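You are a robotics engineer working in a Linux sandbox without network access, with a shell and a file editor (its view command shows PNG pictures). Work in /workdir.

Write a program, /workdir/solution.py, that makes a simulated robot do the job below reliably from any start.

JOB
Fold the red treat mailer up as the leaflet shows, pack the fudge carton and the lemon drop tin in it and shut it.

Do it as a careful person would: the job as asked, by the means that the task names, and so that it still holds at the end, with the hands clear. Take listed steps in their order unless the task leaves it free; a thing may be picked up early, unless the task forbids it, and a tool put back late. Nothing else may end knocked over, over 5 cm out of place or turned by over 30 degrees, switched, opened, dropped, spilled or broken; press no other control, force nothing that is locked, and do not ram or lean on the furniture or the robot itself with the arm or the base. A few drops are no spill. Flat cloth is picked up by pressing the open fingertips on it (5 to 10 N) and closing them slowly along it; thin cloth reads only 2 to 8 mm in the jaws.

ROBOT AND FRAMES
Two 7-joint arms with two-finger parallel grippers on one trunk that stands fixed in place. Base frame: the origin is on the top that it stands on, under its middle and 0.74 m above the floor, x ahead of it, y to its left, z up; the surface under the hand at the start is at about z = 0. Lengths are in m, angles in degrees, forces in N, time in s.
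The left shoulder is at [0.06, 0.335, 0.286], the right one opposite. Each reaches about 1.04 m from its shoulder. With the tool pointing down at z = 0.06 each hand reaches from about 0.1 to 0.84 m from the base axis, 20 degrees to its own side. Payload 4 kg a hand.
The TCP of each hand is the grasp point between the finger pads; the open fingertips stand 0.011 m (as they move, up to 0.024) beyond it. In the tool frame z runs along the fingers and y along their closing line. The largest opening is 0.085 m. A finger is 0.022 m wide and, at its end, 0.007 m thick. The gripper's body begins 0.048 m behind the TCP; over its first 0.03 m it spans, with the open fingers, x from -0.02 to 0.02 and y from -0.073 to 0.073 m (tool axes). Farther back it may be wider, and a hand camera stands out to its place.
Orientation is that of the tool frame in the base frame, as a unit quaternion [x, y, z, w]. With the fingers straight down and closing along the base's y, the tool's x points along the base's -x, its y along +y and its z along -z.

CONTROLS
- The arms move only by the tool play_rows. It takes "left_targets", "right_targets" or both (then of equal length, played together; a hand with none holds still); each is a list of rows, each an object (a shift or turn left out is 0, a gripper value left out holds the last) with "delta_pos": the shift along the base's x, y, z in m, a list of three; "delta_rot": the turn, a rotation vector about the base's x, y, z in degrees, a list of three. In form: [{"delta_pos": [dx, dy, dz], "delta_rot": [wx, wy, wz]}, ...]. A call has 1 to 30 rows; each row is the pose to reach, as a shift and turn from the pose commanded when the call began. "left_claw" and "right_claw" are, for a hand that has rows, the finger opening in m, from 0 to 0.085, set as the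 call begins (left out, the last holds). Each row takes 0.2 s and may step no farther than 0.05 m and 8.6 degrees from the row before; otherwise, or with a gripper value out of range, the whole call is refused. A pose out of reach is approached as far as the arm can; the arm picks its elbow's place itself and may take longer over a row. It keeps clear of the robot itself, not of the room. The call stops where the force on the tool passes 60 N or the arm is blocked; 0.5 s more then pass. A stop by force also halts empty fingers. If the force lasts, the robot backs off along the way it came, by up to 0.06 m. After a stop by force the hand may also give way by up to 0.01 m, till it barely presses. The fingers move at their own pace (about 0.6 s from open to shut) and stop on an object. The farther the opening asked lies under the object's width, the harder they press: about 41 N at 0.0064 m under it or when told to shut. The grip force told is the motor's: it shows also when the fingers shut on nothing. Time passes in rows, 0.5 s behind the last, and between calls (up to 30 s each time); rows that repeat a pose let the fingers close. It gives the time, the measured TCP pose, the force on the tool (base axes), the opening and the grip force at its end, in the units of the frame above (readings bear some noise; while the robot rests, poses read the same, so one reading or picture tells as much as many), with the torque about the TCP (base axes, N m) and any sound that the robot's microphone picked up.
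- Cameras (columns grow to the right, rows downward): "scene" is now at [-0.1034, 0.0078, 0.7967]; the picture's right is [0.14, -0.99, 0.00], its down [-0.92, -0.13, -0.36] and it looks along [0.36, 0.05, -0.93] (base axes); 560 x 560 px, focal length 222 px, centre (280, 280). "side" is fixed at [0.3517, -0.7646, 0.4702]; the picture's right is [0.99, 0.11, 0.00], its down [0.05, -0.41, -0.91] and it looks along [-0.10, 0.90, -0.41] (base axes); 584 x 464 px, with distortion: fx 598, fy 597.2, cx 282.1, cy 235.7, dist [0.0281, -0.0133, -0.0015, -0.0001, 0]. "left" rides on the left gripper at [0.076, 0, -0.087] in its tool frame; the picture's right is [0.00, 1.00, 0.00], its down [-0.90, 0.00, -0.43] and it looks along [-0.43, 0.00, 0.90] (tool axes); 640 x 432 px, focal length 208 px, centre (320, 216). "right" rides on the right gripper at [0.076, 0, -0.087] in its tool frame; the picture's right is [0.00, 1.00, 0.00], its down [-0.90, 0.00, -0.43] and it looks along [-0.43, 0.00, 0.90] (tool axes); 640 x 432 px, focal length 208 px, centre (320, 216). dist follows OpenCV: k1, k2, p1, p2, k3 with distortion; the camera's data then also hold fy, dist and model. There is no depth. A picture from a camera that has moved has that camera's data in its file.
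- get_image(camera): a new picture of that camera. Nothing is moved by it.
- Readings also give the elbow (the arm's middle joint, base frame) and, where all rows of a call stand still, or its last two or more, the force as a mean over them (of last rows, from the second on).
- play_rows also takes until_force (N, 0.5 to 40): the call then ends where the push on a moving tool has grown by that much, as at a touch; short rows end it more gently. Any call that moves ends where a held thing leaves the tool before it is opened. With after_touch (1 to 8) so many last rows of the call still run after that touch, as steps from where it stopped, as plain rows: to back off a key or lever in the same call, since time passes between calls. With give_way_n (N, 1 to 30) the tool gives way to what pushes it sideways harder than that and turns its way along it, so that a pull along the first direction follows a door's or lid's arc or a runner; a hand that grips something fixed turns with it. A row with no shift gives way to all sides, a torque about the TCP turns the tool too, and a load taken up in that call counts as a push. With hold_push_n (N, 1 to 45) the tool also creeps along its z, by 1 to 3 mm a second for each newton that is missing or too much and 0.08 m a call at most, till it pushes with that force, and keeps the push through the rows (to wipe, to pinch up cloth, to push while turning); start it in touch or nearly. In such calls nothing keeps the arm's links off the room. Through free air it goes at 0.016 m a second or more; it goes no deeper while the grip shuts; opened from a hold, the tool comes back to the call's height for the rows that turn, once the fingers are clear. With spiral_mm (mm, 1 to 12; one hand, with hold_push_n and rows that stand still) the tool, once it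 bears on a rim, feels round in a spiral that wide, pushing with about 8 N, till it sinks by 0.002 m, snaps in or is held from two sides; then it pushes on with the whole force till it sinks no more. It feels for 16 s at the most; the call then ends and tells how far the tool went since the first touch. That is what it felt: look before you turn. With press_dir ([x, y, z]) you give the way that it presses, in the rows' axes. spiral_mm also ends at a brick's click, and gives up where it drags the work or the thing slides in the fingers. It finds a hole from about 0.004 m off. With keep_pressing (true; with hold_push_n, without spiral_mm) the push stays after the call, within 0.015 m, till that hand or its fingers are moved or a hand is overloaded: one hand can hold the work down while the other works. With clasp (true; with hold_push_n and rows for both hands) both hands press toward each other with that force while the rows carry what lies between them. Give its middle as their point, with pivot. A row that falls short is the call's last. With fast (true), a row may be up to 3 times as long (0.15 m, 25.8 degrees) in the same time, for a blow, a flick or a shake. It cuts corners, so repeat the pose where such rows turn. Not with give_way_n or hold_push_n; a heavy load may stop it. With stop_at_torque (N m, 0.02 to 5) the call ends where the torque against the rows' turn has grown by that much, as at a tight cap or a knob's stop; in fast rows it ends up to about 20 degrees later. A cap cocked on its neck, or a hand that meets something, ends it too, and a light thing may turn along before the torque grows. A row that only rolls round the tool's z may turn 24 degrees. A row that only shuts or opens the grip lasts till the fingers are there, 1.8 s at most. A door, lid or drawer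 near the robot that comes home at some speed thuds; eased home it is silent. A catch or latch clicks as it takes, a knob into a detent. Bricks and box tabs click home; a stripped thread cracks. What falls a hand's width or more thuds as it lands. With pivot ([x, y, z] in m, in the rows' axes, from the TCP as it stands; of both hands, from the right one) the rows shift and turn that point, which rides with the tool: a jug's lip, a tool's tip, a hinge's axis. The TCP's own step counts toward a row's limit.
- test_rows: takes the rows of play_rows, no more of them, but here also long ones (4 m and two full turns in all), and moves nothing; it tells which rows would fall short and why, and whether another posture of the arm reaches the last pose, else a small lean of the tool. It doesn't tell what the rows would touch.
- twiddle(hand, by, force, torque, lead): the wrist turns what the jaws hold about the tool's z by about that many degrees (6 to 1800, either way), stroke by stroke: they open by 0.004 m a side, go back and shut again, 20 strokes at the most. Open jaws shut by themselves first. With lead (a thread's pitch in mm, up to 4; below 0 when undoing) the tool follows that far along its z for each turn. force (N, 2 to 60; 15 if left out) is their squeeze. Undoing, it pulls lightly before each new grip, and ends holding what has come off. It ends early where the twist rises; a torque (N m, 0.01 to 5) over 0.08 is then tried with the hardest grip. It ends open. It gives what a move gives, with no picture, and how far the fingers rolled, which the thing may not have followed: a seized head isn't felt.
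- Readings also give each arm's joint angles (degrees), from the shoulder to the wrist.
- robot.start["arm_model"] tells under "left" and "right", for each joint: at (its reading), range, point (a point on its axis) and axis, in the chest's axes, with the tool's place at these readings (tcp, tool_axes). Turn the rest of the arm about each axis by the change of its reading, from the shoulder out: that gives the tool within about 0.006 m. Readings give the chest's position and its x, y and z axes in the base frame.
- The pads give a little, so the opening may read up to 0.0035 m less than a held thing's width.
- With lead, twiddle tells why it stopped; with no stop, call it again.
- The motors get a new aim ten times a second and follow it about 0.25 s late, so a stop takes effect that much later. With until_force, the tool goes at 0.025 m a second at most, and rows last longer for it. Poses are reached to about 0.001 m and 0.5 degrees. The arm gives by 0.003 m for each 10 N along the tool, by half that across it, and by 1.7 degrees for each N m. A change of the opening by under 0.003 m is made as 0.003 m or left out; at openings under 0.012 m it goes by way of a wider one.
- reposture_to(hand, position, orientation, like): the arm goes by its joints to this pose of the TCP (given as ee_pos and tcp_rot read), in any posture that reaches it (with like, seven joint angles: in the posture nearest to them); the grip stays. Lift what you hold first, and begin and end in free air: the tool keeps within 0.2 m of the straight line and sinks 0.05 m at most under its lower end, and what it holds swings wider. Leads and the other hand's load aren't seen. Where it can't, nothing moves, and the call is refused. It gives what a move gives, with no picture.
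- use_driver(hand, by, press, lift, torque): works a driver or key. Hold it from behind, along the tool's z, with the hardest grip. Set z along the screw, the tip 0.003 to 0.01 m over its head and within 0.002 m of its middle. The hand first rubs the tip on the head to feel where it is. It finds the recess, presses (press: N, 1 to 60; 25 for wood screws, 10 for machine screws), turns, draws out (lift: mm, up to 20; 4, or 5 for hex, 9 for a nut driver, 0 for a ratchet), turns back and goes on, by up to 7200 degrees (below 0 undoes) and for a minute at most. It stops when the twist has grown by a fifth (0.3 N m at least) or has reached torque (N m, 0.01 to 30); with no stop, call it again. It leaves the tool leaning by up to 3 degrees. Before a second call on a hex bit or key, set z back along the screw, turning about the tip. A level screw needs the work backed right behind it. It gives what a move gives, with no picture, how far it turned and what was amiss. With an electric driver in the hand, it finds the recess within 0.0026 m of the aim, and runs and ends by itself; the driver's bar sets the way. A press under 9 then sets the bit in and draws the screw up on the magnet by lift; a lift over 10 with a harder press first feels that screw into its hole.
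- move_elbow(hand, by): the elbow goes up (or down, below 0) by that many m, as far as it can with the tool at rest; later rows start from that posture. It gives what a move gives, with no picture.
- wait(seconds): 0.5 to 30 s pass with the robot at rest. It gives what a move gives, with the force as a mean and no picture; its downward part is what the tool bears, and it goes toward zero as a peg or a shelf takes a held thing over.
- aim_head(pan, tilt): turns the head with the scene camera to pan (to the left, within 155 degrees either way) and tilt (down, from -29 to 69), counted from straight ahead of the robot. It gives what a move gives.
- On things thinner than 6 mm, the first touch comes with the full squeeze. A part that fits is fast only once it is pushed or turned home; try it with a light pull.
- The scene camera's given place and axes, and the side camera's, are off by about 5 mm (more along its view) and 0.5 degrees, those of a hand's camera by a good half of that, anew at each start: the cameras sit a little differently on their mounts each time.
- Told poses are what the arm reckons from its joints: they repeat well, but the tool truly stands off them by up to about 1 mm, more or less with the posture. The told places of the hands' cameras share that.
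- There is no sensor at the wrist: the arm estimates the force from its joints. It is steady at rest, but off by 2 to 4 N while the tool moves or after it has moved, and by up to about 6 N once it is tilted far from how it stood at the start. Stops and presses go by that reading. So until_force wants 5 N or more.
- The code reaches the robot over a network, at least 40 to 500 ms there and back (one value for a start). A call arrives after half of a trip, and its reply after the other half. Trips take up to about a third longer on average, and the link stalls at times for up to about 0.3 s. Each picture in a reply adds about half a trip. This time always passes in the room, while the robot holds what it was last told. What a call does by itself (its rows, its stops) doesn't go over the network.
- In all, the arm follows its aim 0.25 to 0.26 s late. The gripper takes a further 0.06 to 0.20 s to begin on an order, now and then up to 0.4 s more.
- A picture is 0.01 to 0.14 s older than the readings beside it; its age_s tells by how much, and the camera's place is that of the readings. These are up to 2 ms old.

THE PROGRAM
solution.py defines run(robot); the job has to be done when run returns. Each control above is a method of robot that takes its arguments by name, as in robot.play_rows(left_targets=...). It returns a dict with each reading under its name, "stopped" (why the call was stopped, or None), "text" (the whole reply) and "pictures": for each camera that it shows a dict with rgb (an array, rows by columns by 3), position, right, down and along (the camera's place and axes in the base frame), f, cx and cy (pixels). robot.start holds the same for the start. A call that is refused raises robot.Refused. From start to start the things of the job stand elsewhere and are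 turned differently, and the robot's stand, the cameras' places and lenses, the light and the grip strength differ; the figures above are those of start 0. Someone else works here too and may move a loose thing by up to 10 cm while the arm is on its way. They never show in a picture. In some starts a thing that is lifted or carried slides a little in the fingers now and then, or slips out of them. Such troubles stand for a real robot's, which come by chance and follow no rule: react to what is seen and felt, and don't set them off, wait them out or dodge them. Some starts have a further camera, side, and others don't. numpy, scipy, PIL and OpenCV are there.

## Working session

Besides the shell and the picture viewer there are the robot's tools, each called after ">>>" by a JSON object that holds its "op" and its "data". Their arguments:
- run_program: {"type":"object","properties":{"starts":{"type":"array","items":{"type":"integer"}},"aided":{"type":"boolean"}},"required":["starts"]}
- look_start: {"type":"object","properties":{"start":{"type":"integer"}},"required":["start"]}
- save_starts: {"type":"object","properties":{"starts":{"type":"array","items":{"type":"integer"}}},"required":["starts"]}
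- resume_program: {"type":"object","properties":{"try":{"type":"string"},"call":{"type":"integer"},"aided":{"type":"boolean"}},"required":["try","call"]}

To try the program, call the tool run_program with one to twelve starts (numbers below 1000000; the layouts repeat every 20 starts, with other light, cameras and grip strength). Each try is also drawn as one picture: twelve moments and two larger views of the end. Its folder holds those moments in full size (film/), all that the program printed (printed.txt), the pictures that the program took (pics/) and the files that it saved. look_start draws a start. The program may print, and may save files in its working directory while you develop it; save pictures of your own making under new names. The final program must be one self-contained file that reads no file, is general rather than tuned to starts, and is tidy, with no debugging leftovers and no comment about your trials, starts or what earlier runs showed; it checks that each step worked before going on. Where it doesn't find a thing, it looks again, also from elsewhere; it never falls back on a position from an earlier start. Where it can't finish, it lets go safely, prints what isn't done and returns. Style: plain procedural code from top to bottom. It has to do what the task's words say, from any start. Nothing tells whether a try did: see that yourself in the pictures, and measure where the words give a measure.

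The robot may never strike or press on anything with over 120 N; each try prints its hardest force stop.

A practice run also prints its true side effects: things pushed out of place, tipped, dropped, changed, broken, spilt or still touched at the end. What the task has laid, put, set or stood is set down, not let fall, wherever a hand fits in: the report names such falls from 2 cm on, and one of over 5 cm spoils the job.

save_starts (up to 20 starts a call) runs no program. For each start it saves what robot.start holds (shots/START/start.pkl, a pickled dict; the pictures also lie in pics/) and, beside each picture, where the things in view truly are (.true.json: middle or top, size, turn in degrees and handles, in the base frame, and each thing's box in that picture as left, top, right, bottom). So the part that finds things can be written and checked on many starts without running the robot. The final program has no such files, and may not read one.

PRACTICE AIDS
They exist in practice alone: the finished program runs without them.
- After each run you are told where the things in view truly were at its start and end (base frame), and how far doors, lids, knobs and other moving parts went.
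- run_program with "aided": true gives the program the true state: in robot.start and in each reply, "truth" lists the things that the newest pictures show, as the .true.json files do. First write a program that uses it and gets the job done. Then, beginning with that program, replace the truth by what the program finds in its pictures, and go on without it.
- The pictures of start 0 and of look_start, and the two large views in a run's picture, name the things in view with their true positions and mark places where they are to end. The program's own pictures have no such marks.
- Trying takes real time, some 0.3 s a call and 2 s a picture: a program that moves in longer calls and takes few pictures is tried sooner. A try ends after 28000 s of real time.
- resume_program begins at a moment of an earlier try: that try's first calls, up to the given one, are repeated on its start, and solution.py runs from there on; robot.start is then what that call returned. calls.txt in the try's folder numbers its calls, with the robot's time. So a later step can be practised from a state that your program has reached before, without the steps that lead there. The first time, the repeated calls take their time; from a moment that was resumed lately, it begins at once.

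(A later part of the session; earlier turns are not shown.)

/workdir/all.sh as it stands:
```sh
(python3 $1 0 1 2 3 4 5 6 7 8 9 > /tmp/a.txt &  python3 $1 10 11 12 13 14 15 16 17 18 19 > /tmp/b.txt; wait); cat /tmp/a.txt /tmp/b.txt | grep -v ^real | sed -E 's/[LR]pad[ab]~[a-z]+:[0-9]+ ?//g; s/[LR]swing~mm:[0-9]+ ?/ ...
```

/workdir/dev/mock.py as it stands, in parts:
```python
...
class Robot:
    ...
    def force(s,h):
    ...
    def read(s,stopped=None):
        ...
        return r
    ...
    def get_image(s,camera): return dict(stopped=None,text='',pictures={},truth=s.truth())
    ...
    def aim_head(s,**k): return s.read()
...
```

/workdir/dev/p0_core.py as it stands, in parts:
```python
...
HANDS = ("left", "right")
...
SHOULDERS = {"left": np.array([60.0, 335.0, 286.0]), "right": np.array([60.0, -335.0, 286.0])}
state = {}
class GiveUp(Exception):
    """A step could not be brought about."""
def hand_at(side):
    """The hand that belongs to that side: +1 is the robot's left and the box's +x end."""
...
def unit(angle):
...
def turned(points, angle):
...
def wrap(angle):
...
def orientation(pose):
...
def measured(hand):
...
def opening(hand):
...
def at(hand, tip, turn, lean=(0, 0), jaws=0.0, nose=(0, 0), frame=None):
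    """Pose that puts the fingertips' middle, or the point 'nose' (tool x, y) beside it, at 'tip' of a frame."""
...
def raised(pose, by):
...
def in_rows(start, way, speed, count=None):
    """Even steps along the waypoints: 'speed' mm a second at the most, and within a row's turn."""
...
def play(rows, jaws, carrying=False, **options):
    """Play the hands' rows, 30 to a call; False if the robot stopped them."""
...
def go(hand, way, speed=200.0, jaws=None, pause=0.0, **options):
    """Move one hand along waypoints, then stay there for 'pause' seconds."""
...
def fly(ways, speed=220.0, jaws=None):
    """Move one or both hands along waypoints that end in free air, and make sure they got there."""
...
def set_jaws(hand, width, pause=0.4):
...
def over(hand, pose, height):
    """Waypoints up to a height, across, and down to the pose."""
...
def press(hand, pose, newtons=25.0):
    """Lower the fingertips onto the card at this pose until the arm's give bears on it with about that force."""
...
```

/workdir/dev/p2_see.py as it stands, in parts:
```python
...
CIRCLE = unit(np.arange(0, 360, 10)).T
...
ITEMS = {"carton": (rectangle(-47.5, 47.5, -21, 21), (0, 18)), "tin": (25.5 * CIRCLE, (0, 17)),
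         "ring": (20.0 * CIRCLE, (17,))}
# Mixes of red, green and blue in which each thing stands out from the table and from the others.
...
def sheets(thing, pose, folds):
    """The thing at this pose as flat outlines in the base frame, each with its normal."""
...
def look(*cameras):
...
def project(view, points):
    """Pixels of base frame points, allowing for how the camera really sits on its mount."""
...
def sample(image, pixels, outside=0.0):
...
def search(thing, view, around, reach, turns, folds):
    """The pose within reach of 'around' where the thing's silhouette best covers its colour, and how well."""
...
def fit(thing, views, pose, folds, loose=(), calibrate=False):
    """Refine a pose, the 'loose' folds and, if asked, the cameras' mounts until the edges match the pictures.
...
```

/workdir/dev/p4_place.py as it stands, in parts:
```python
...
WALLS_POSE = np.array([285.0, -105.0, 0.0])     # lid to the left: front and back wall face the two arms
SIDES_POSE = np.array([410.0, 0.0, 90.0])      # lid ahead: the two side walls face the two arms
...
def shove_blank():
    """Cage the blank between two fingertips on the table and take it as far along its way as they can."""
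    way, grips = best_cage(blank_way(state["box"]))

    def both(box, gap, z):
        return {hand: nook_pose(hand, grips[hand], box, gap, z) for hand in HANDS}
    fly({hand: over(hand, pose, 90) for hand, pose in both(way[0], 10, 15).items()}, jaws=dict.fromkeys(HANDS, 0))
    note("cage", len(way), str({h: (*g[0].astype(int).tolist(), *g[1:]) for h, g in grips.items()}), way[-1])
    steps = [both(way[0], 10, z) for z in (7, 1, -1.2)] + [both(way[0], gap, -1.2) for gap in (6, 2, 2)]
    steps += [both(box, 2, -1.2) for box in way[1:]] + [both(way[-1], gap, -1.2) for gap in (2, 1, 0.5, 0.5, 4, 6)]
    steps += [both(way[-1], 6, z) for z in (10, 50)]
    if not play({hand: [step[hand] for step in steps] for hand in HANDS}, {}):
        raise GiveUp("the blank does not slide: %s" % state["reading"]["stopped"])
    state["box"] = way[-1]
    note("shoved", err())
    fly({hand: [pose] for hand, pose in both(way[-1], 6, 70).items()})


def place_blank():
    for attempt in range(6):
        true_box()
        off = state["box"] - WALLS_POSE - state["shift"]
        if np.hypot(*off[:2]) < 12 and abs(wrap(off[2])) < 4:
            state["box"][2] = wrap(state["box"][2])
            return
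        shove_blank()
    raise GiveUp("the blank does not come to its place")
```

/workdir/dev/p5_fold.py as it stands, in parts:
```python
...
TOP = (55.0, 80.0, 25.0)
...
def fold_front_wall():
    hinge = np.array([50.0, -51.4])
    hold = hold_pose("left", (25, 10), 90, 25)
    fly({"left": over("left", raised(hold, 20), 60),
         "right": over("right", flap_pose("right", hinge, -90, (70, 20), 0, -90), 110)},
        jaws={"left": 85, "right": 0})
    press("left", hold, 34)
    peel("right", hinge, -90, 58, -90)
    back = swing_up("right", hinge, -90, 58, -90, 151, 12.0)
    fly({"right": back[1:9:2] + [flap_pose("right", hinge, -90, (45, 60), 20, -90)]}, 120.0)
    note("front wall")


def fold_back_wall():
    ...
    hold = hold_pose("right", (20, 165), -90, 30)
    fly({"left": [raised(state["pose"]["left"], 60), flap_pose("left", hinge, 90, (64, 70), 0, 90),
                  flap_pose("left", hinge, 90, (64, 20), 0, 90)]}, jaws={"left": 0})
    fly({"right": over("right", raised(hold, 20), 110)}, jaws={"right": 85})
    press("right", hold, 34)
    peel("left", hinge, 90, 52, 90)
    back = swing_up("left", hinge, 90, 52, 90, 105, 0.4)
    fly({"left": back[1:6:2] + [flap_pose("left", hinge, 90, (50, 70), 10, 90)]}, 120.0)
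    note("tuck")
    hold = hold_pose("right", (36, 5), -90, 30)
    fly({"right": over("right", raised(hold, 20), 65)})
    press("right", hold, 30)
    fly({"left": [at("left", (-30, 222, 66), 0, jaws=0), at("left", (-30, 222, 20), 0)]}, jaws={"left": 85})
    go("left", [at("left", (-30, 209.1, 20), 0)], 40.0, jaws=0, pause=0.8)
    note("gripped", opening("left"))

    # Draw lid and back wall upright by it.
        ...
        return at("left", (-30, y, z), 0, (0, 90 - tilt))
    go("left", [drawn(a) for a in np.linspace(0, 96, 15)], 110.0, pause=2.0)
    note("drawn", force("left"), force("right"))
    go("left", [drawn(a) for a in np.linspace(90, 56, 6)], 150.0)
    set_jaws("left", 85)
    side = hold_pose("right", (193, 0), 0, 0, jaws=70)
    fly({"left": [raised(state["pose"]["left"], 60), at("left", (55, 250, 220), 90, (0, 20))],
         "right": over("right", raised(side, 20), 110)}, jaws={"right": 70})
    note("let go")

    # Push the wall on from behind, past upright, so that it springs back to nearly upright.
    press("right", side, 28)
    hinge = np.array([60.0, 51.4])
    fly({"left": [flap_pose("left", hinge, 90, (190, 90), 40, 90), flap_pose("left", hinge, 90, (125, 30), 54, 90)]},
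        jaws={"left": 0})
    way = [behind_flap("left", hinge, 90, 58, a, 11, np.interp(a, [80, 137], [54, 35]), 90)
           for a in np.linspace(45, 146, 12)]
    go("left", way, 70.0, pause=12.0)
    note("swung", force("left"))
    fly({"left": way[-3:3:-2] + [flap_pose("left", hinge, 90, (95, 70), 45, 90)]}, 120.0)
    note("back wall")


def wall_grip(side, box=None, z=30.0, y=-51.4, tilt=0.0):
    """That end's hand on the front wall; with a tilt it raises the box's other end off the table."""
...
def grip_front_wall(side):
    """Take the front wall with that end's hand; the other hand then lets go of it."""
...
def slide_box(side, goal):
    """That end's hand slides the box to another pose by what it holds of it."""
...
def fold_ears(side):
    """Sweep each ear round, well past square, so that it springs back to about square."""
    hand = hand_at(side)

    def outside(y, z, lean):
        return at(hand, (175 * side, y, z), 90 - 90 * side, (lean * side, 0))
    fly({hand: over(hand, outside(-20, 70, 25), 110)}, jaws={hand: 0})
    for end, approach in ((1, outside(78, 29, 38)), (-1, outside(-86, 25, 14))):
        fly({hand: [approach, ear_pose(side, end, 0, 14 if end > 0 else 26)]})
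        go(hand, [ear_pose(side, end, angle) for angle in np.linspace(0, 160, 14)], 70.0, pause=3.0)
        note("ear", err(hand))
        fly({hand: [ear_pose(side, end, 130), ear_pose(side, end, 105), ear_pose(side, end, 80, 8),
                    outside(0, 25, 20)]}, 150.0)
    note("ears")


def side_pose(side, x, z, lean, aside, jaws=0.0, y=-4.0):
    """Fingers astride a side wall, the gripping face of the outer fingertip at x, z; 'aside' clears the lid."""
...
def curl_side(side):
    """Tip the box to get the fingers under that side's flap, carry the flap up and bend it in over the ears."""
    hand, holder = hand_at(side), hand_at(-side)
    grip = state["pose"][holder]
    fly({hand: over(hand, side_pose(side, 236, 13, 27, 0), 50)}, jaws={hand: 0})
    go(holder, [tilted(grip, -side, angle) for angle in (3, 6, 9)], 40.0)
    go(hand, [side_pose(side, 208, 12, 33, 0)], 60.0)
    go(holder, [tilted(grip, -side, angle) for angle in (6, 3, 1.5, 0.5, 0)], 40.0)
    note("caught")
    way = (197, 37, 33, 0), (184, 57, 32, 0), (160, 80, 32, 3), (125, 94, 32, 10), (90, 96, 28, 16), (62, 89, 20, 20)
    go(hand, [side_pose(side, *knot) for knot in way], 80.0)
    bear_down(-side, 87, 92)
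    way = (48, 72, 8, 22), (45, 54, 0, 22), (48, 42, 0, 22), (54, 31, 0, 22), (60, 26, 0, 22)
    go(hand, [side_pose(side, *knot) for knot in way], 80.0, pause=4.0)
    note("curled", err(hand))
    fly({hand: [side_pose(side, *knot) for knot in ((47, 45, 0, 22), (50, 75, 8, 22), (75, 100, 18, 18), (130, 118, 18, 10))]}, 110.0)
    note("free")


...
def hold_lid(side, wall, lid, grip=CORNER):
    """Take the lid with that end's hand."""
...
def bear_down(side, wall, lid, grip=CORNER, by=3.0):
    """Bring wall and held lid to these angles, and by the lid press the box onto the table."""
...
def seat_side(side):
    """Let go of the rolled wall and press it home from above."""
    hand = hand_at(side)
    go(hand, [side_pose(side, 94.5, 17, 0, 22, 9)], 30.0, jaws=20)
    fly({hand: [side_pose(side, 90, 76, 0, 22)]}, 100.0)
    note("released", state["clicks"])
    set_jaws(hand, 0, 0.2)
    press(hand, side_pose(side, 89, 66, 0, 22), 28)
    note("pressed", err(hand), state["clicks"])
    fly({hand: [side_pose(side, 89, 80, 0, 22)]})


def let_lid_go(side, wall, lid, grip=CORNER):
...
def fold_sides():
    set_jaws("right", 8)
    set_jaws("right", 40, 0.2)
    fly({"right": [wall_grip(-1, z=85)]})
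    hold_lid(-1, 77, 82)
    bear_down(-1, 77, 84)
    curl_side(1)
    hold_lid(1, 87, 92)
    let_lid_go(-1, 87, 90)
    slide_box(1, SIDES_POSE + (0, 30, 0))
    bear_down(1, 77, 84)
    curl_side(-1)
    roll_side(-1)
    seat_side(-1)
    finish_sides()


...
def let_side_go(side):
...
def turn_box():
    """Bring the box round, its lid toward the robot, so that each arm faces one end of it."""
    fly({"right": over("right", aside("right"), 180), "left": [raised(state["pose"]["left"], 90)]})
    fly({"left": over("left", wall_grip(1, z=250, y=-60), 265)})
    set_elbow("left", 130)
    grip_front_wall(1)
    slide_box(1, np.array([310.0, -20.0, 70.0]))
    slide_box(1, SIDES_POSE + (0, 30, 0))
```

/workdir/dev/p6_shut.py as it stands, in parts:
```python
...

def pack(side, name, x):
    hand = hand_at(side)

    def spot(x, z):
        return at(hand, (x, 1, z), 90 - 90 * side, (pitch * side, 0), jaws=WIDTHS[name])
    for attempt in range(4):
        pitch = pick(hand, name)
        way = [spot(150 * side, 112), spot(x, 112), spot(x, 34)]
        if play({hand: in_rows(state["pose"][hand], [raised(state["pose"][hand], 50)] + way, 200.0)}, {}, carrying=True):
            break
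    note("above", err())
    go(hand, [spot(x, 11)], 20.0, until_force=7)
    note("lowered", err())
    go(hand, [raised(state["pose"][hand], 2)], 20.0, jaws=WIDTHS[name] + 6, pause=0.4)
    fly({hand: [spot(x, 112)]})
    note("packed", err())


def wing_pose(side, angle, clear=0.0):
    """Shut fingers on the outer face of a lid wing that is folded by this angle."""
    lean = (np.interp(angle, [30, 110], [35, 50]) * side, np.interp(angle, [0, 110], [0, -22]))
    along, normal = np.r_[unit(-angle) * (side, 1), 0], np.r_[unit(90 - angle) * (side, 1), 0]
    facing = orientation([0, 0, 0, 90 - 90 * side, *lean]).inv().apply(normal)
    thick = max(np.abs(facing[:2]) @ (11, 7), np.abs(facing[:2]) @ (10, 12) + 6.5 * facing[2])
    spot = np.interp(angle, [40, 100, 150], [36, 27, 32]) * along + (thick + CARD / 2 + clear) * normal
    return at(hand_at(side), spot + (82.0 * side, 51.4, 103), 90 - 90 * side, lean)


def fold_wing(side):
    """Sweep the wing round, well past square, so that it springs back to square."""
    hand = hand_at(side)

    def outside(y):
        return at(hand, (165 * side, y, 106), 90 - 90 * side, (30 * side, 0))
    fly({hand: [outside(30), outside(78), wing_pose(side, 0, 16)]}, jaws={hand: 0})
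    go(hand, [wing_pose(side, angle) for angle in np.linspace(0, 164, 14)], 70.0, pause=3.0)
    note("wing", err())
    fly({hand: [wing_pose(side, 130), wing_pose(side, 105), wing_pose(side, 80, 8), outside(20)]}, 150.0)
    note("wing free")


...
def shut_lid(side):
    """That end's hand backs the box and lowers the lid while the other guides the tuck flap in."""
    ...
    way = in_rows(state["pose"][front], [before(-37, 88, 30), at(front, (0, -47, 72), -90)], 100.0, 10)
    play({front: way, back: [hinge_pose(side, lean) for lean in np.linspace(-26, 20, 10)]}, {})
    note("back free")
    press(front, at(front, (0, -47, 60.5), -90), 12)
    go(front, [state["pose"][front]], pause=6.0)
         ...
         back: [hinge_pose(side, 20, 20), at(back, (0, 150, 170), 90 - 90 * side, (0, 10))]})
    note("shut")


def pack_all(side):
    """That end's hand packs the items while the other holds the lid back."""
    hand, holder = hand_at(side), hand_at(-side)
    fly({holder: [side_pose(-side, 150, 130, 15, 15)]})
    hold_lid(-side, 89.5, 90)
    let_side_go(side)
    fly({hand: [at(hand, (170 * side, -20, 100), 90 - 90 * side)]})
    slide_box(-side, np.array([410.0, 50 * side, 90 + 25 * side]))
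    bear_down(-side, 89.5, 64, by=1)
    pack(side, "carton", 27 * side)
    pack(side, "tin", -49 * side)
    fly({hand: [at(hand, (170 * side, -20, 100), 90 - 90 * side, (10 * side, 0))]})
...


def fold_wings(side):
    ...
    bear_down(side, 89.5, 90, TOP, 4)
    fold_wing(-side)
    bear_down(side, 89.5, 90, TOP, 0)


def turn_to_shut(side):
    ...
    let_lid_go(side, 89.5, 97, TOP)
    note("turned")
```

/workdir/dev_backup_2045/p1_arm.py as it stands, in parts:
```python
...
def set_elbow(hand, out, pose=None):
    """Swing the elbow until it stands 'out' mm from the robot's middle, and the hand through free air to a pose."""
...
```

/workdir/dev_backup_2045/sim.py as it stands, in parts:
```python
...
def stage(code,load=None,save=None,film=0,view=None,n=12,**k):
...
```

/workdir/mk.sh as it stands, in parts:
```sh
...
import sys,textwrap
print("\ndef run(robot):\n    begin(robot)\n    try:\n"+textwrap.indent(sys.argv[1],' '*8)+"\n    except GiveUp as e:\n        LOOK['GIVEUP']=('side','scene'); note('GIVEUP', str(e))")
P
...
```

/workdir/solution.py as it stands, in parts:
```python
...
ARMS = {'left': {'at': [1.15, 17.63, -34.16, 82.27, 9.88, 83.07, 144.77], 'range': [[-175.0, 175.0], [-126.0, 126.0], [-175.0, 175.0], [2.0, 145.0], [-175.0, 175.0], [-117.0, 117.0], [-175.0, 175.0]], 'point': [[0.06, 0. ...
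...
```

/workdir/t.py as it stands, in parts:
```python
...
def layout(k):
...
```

View /workdir/v.png

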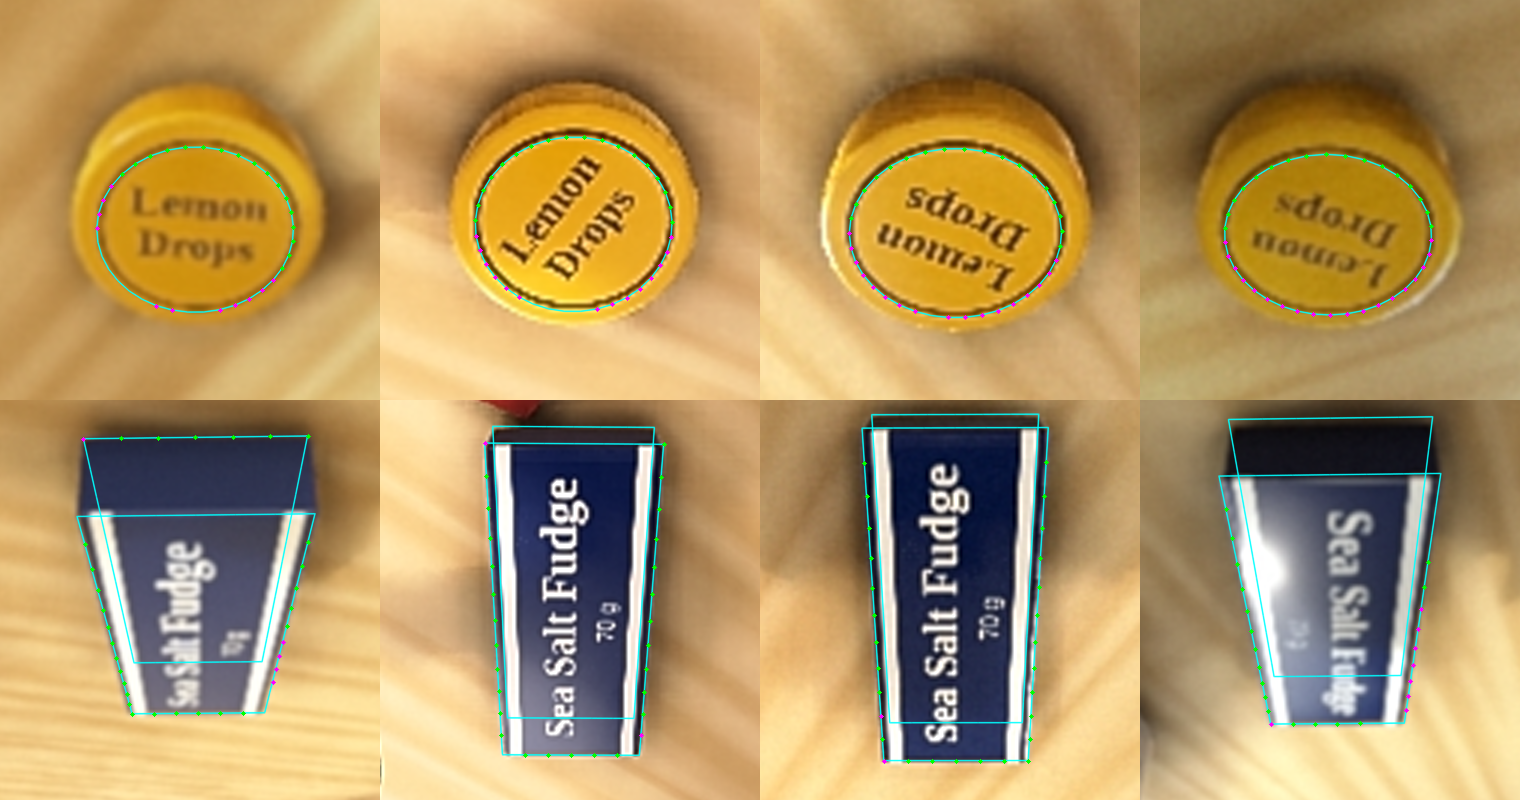

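```bash
cd /workdir; sed -i 's/"ring": (20.0 \* CIRCLE/"ring": (18.8 * CIRCLE/' dev/p2_see.py; python3 t6.py | head -4
cat > dev/p3_items.py <<'E'


# ---------------------------------------------------------------- finding the things

TABLE_MIDDLE = np.array([330.0, 0.0, 0.0])
TURNS = {"mailer": range(0, 360, 6), "carton": range(0, 180, 9), "tin": (0,)}


def lookout(hand, turn=0.0):
    """A pose from which the hand's camera overlooks the work."""
    side = 1 if hand == "left" else -1
    return np.array([365.0 - 35.0 * unit(turn)[0], side * 150.0, 250.0, -side * turn, 0.0, 0.0])


def survey():
    """Find the flat blank, and from several views of it how the cameras really sit on their mounts."""
    state["reading"] = state["robot"].aim_head(pan=0, tilt=68)
    for hand in HANDS:
        set_elbow(hand, 275, lookout(hand, 180))
    views = look(*HANDS)
    for turn in (0, 150, 0):
        fly({hand: [lookout(hand, turn)] for hand in HANDS}, jaws=dict.fromkeys(HANDS, 85))
        views = look("scene", *HANDS) + views[-4:][:2]
        guess, _ = search("mailer", views[0], TABLE_MIDDLE, 480, TURNS["mailer"], {})
        state["box"], _, shares = fit("mailer", views, guess, {}, calibrate=True)
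        note("survey", shares)
        if np.sort(shares)[1] > 0.65 and turn == 0:
            return views[0]
        views = views[1:]
    raise GiveUp("the flat mailer is not to be seen")


def bare_share(view, side):
    """How much of the table beside the work, on that side of the robot, is bare."""
    def hues(points):
        colours = sample(view["rgb"], project(view, np.c_[points, np.zeros(len(points))])[None])[0] + 1
        return colours[:, 1:] / colours[:, :1]
    table = np.median(hues(state["box"][:2] + turned(245 * CIRCLE + (0, 39), state["box"][2])), axis=0)
    lane = hues(np.array([(x, side * y) for x in range(300, 490, 10) for y in range(270, 360, 10)], float))
    return np.mean((np.abs(lane - table).max(1) < 0.15)[lane[:, 0] > 0.45].tolist() + [True])


def choose_side(view):
    """The side of the robot where the items will wait, and how far to shift the work away from anything near."""
    if bare_share(view, -1) < 0.4:
        return 1, np.array([30.0, 60.0, 0.0])
    left = sum(find_item(name)[1] for name in WIDTHS) > 100 and bare_share(view, 1) > 0.4
    return 1 if left else -1, np.zeros(3)


def find_item(name):
    """Where an item lies, roughly; if the head's camera does not see it, the hands' cameras are asked."""
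    for cameras in (("scene",), HANDS):
        place, score = max((search(name, view, TABLE_MIDDLE, 500, TURNS[name], {}) for view in look(*cameras)),
                           key=lambda found: found[1])
        if score > 0.33:
            note("item", name, place, 100 * score, item_error(name, place))
            return place
    raise GiveUp("the %s is not to be seen" % name)


def item_below(hand, name, around):
    """An item's exact place from the hand that hovers over it, or None if it is not there."""
    views = look(hand)
    place, score = search(name, views[0], around, 110, TURNS[name], {})
    exact, _, shares = fit("ring" if name == "tin" else name, views, place, {})
    note("below", name, 100 * score, 100 * shares, item_error(name, place), item_error(name, exact))
    return None if score < 0.3 else exact if shares[0] > 0.35 else place


# ---------------------------------------------------------------- picking up the items

WIDTHS = {"carton": 42.0, "tin": 51.0}


def item_pose(hand, name, place, pitch=None):
    """Jaws astride an item on the table, the hand leaning away from its shoulder as far as the arm needs."""
    turn = np.degrees(np.arctan2(*(place[:2] - SHOULDERS[hand][:2])[::-1]))
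    if name == "carton":
        turn += wrap(2 * (place[2] - turn)) / 2
    for pitch in range(0, 43, 3) if pitch is None else [pitch]:
        pose = at(hand, (0, 0, 11 * unit(pitch)[1] + 3), turn, pitch * unit(turn), WIDTHS[name], frame=(*place[:2], 0))
        if np.linalg.norm(pose[:3] + orientation(pose).apply([0, 0, -310]) - SHOULDERS[hand]) > 270:
            break
    return pose, pitch


def pick(hand, name):
    """Grip an item where the hand's own camera sees it; gives the hand's pitch."""
    for attempt in range(5):
        place = find_item(name)
        hover, pitch = item_pose(hand, name, place)
        fly({hand: over(hand, raised(hover, 50), 120)}, jaws={hand: 80})
        seen = item_below(hand, name, place)
        if seen is None or np.linalg.norm(seen[:2] - place[:2]) > 25:
            continue
        pose, pitch = item_pose(hand, name, seen, pitch)
        pose[3] += 360 * round((hover[3] - pose[3]) / 360)
        go(hand, [raised(pose, 22), pose], 100.0)
        set_jaws(hand, 0, 0.6)
        note("picked", opening(hand), pitch)
        if 12 < opening(hand) < WIDTHS[name] + 5:
            return pitch
        set_jaws(hand, 80)
    raise GiveUp("the %s does not come into the fingers" % name)


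def carry(hand, way, speed=200.0, **options):
    """Take what the hand holds along waypoints; False if it has slipped out."""
    play({hand: in_rows(state["pose"][hand], way, speed)}, {}, carrying=True, **options)
    return "left the tool" not in (state["reading"]["stopped"] or "") and opening(hand) > 12


def set_down(hand, way, pose):
    """Carry the held item along a way, lower it to a pose until it touches, and let go; False if it slipped out."""
    if not (carry(hand, way + [raised(pose, 12)]) and carry(hand, [raised(pose, -4)], 20.0, until_force=7)):
        return False
    note("lowered", err(hand))
    go(hand, [raised(state["pose"][hand], 2)], 20.0, jaws=opening(hand) + 7, pause=0.4)
    return True


def parking_spot(name, lane, other):
    """A spot in the lane that is clear of the other item and of the blank."""
    blank = np.vstack([points[:, :2] for points, normal in sheets("mailer", state["box"], {})])
    places = (440, 465, 335, 310) if name == "carton" else (335, 310, 440, 465, 280, 490)
    spots = [np.array([x, lane + np.sign(lane) * out]) for out in (0, 40) for x in places]
    return max(spots, key=lambda spot: min(np.linalg.norm(spot - other) - 92,
                                           np.linalg.norm(spot - blank, axis=1).min() - 55, 0))


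def park_items(side):
    """Set the items aside, out of the way of the folding and near the hand that will pack them."""
    hand, lane = hand_at(side), side * 320.0 + 0.7 * state["shift"][1]
    for attempt in range(9):
        places = {name: find_item(name)[:2] for name in WIDTHS}
        astray = [name for name, (x, y) in places.items() if side * (y - lane) < -20 or not 265 < x < 505]
        if not astray:
            return
        name = astray[0]
        if side * places[name][1] < 50:
            fly({hand_at(-side): [np.array([370.0, places[name][1] - 210 * side, 330.0, 0.0, 0.0, 0.0])]})
        spot = parking_spot(name, lane, places["tin" if name == "carton" else "carton"])
        pitch = pick(hand, name)
        pose, _ = item_pose(hand, name, np.r_[spot, 0.0], pitch)
        set_down(hand, over(hand, pose, pose[2] + 28)[:2], pose)
        fly({hand: [raised(state["pose"][hand], 100)]})
    raise GiveUp("the items cannot be set aside")
E
python3 - <<'E'
s=open('dev/p4_place.py').read()
s=s[:s.index('def place_blank')]+'''def place_blank():
    """Shove the blank until it lies where its walls can be folded."""
    for attempt in range(8):
        locate("flat")
        off = state["box"] - WALLS_POSE - state["shift"]
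        if np.hypot(*off[:2]) < 12 and abs(wrap(off[2])) < 4:
            state["box"][2] = wrap(state["box"][2])
            return
        shove_blank()
    raise GiveUp("the blank does not come to its place")
'''
s=s.replace('''    fly({hand: over(hand, pose, 90) for hand, pose in both(way[0], 10, 15).items()}, jaws=dict.fromkeys(HANDS, 0))
''','''    fly({hand: over(hand, pose, 90) for hand, pose in both(way[0], 10, 15).items()}, jaws=dict.fromkeys(HANDS, 0))
    if locate("caged") > 6:
        return
''')
open('dev/p4_place.py','w').write(s)
s=open('dev/p6_shut.py').read()
a=s.index('def pack(side');b=s.index('def wing_pose')
s=s[:a]+'''def pack(side, name, x):
    hand = hand_at(side)

    def spot(x, z):
        return at(hand, (x, 1, z), 90 - 90 * side, (pitch * side, 0), jaws=WIDTHS[name])
    for attempt in range(6):
        pitch = pick(hand, name)
        way = [raised(state["pose"][hand], 30), spot(175 * side, 40), spot(160 * side, 108), spot(x, 108), spot(x, 30)]
        done = set_down(hand, way, spot(x, 11))
        fly({hand: [raised(state["pose"][hand], max(135 - state["pose"][hand][2], 0))]})
        if done:
            break
    watch("packed " + name)


'''+s[b:]
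s=s.replace('''    fly({holder: [side_pose(-side, 150, 130, 15, 15)]})
    hold_lid(-side, 89.5, 90)
    let_side_go(side)
    fly({hand: [at(hand, (170 * side, -20, 100), 90 - 90 * side)]})
''','''    let_side_go(-1)
    fly({hand_at(end): [side_pose(end, 150, 130, 15, 15)] for end in (1, -1)})
    locate("sides done")
    hold_lid(-side, 89.5, 90)
    fly({hand: [at(hand, (170 * side, -20, 100), 90 - 90 * side)]})
''')
s=s.replace('''    bear_down(-side, 89.5, 64, by=1)
''','''    bear_down(-side, 89.5, 64, by=1)
    watch("hung")
''').replace('''    fold_wing(side)
    bear_down(-side, 89.5, 90, by=0)
''','''    watch("before wing")
    fold_wing(side)
    bear_down(-side, 89.5, 90, by=0)
    watch("wing 1")
''').replace('''    fold_wing(-side)
    bear_down(side, 89.5, 90, TOP, 0)
''','''    fold_wing(-side)
    bear_down(side, 89.5, 90, TOP, 0)
    watch("wing 2")
''').replace('''    note("turned")''','''    locate("turned")''').replace('''    note("shut")''','''    watch("shut")''')
s=s.replace("np.array([410.0, 50 * side, 90 + 25 * side])","SIDES_POSE + (0, 50 * side, 25 * side)")
open('dev/p6_shut.py','w').write(s)
s=open('dev/p5_fold.py').read()
s=s.replace('''    press("left", hold, 34)
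''','''    locate("before front")
    press("left", hold, 34)
''').replace('note("front wall")','watch("front wall")').replace('note("tuck")','watch("tuck")').replace('note("let go")','watch("let go")').replace('note("back wall")','watch("back wall")')
s=s.replace('''    set_elbow("left", 130)
''','''    set_elbow("left", 130)
    locate("walls up")
''').replace('note("ears")','watch("ears")').replace('note("free")','watch("curled free")').replace('''    fly({hand: [side_pose(side, 89, 80, 0, 22)]})
''','''    fly({hand: [side_pose(side, 89, 80, 0, 22)]})
    watch("seated")
''').replace('''    hold_lid(-1, 77, 82)
''','''    locate("before sides")
    hold_lid(-1, 77, 82)
''')
s+='''

def fold_all_ears():
    set_elbow("right", 190)
    watch("before ears")
    fold_ears(-1)
    grip_front_wall(-1)
    fly({"left": [wall_grip(1, z=125, y=-60)]})
    set_elbow("left", 140, at("left", (170, -60, 170), 0, (15, 0)))
    slide_box(-1, SIDES_POSE + (0, -30, 0))
    watch("before ears")
    fold_ears(1)
'''
open('dev/p5_fold.py','w').write(s)
E
cat > dev/dbg.py <<'E'
# ---- development only
import json
SHORT = {"front wall": "fw", "back wall": "bw", "lid": "lid", "tuck flap": "tf"}
def short(truth):
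    seen = {}
    for t in truth or []:
        n = t["name"].replace("red treat mailer ", "")
        seen[SHORT.get(n, "".join(w[0] for w in n.split()) if "now" in t and " " in n else n)] = t
    return seen
MOCK = lambda: "touch" in vars(state["robot"])
def true_now(cams=("side",)):
    seen = {}
    for c in cams: seen.update(short(state["robot"].get_image(camera=c).get("truth")))
    return seen
def say(s):
    if MOCK(): print(s)
    else:
        with open("notes.txt", "a") as f: f.write(s + "\n")
def describe(T):
    s = ""; m = T.get("red treat mailer")
    if m and "box" in state:
        d = turned(1000 * np.array(m["centre"][:2]) - state["box"][:2], -state["box"][2])
        s += " | off %.1f %.1f %.1f tilt %d" % (*d, wrap(m["yaw"] - state["box"][2]), m["tilt"])
        for n in ("fudge carton", "lemon drop tin"):
            if n in T:
                d = turned(1000 * (np.array(T[n]["centre"][:2]) - m["centre"][:2]), -m["yaw"])
                if np.abs(d).max() < 110: s += " %s(%.0f %.0f z%.0f a%.0f)" % (n[0], *d, 1000 * T[n]["centre"][2], wrap(2 * (T[n]["yaw"] - m["yaw"])) / 2)
    return s + " " + " ".join("%s=%.0f" % (n, t["now"]) for n, t in sorted(T.items()) if abs(t.get("now", 0)) > 1.5 and re.search(ONLY[0], n))
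def note(what, *vals, T=None):
    r = state["reading"]
    s = " ".join(str(np.round(v, 1)) if not isinstance(v, (str, bool, np.bool_)) else str(v) for v in vals)
    if T is None and (MOCK() or what in LOOK): T = true_now(LOOK.get(what, ("side",)))
    if T: s += describe(T)
    if MOCK():
        s += " || " + " ".join("%s~%s:%.0f" % (a.replace("left_", "L").replace("right_", "R"), b, f) for (a, b), f in state["robot"].touch.items() if f > .5 and not ("pad" in a and b in ("floor", "table", "fw", "tf", "bw", "lid"))); state["robot"].touch.clear()
        if ELB[0]: s += " E " + " ".join("%s%d..%d q6>%d" % (h[0], *e) for h, e in state["robot"].elb.items() if e[0] < 999); state["robot"].elb = dict.fromkeys(HANDS, (999, -999, 999))
    elif ELB[0]:
        s += " | e %d %d" % (100 * r["left_elbow"][1], 100 * r["right_elbow"][1])
    say("%4.0f #%d %s %s" % (r["time_s"], CALLS[0], what, s))
def watch(tag):
    TAG[0] = tag; T = true_now(("scene", "left", "right")); TAG[0] = ""
    note("@" + tag, T=T); return T
def locate(tag):
    m = watch(tag)["red treat mailer"]; old = state["box"]
    state["box"] = np.array([1000 * m["centre"][0], 1000 * m["centre"][1], old[2] + wrap(m["yaw"] - old[2])])
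    return np.hypot(*(state["box"] - old)[:2])
def true_box(cams=("scene",)):
    m = true_now(cams)["red treat mailer"]
    state["box"] = np.array([1000 * m["centre"][0], 1000 * m["centre"][1], m["yaw"]])
def item_error(name, place):
    t = short(LAST[0]).get({"carton": "fudge carton", "tin": "lemon drop tin"}[name])
    return np.r_[place[:2] - 1000 * np.array(t["centre"][:2]), wrap(2 * (place[2] - t["yaw"])) / 2 * (name == "carton")] if t else "?"
def begin(robot):
    state.update(robot=robot if "touch" in vars(robot) else trace(robot), reading=robot.start, pose={}, clicks=0, shift=np.zeros(3), folds={}, mounts={c: np.zeros(6) for c in ("scene",) + HANDS}, arms=robot.start.get("arm_model") or ARMS)
    for h in HANDS: state["pose"][h] = measured(h)
    if "touch" in vars(robot):
        for h in HANDS: state["pose"][h][3] = -180 if h == "left" else 180
        def true_item(name):
            t = true_now()[{"carton": "fudge carton", "tin": "lemon drop tin"}[name]]
            return np.array([1000 * t["centre"][0], 1000 * t["centre"][1], t["yaw"]])
        globals().update(find_item=true_item, item_below=lambda h, n, a: true_item(n))
LOOK = {}; ONLY = ['.']; ELB = [0]; TAG = [""]; LAST = [None]; CALLS = [0]
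def err(*hands):
    return " ".join("%s d%s z%.1f F%s" % (h[0].upper(), np.round((measured(h) - state["pose"][h])[:3], 1), measured(h)[2], np.round(force(h)).astype(int)) for h in hands or HANDS)
def trace(robot):
    def wrapped(n):
        def call(**k):
            r = getattr(robot, n)(**k); CALLS[0] += 1
            if n == "get_image":
                LAST[0] = r.get("truth")
                with open("looks.jsonl", "a") as f: f.write(json.dumps(dict(tag=TAG[0], camera=k["camera"], truth=r.get("truth"), box=list(state.get("box", [])), folds=state["folds"], mounts={c: list(m) for c, m in state["mounts"].items()})) + "\n")
            elif r["stopped"] or "sound" in r["text"].lower(): say("     > #%d %s %s" % (CALLS[0], (r["stopped"] or "")[:80], " ".join(l[:70] for l in r["text"].split("\n") if "sound" in l.lower())))
            return r
        return call
    class Proxy:
        def __getattr__(s, n): return wrapped(n) if n not in ("Refused", "start") else getattr(robot, n)
    return Proxy()
E
grep ^ARMS dev_backup_2045/dbg.py >> dev/dbg.py
sed -i "s/LOOK\['GIVEUP'\]=('side','scene'); note('GIVEUP', str(e))/LOOK['GIVEUP']=('side','scene'); note('GIVEUP', str(e)); print('GIVEUP', e)/" mk.sh
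cat > t3.py <<'E'
from t import *
k=int(sys.argv[1]);L=layout(k);L['curl']=False
R=stage('''
ELB[0]=1;ONLY[0]="^(fw|bw|lid|tf)$"
real=note
def note(w,*v,**k):
    if w[0]=="@" or "GIVE" in w: real(w)
for hand in HANDS: set_elbow(hand,275,lookout(hand,0))
side=1 if %d in (2,4,18) else -1
if %d==18: state["shift"]=np.array([30.,60,0])
park_items(side);place_blank()
for hand in HANDS: set_elbow(hand,275,lookout(hand,0))
fold_front_wall();fold_back_wall();turn_box();fold_all_ears();fold_sides();pack_all(side);fold_wings(side);turn_to_shut(side);shut_lid(side)'''%(k,k),**L)
E
python3 t3.py 18 | sed -E 's/[LR]pad[ab]~[a-z]+:[0-9]+ ?//g; s/#0 //' | cut -c1-230
```

```text
2 ring [-1.5  0.8 -0.4] [1.]
15 ring [-0.1 -0.2 -0.6] [1.]
18 ring [-1.2  0.2 -0.7] [1.]
14 ring [-0.7  1.4 -0.6] [1.]
  50 @flat  | off 0.0 0.0 0.0 tilt 0  || Lswing~mm:17 Rswing~mm:24 Lwrist~WIDE:15 E l44..274 q6>25 r302..348 q6>65
  53 @caged  | off 0.0 0.0 0.0 tilt 0  || Lwrist~WIDE:15 E l95..223 q6>55 r69..345 q6>65
  65 @flat  | off 0.2 -4.3 1.4 tilt 0  || E l73..120 q6>28 r1..71 q6>49
  70 @caged  | off 0.0 0.0 0.0 tilt 0  ||  E l83..112 q6>36 r71..112 q6>35
  76 @flat  | off -0.1 5.7 -1.6 tilt 0  || E l51..81 q6>33 r41..112 q6>32
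  87 @before front  | off 0.0 0.0 0.0 tilt 0  || Lswing~mm:28 Rswing~mm:26 E l75..274 q6>41 r95..275 q6>36
 122 @front wall  | off 0.7 2.2 0.6 tilt 0 fw=90 ||  E l56..70 q6>41 r80..199 q6>34
 149 @tuck  | off 1.5 -1.1 0.7 tilt 0 fw=88 tf=56 ||  E l75..246 q6>31 r55..212 q6>31
 172 @let go  | off 0.8 -2.5 1.4 tilt 0 bw=36 fw=86 lid=6 tf=44 ||  E l111..289 q6>16 r74..192 q6>30
 196 @back wall  | off 2.2 -7.6 3.1 tilt 0 bw=85 fw=82 tf=56 || Lwrist~WIDE:68 Lback~tf:6 Llinka~lid:5 E l118..276 q6>50 r93..98 q6>44
 207 @walls up  | off 2.2 -7.6 3.1 tilt 0 bw=80 fw=80 tf=56 || Lswing~mm:3 E l95..274 q6>66 r103..390 q6>49
 223 @before ears  | off -0.2 0.2 0.0 tilt 0 bw=77 fw=90 tf=56 || Rswing~mm:35 E l87..228 q6>36
 231 GIVEUP the right hand was stopped: force  | off 9.6 -3.0 -0.5 tilt 1 bw=106 fw=90 lid=-9 tf=56 || Rbkb~lbe:42 Lcyl~tf:8 E r109..228 q6>57
real 30 s
```

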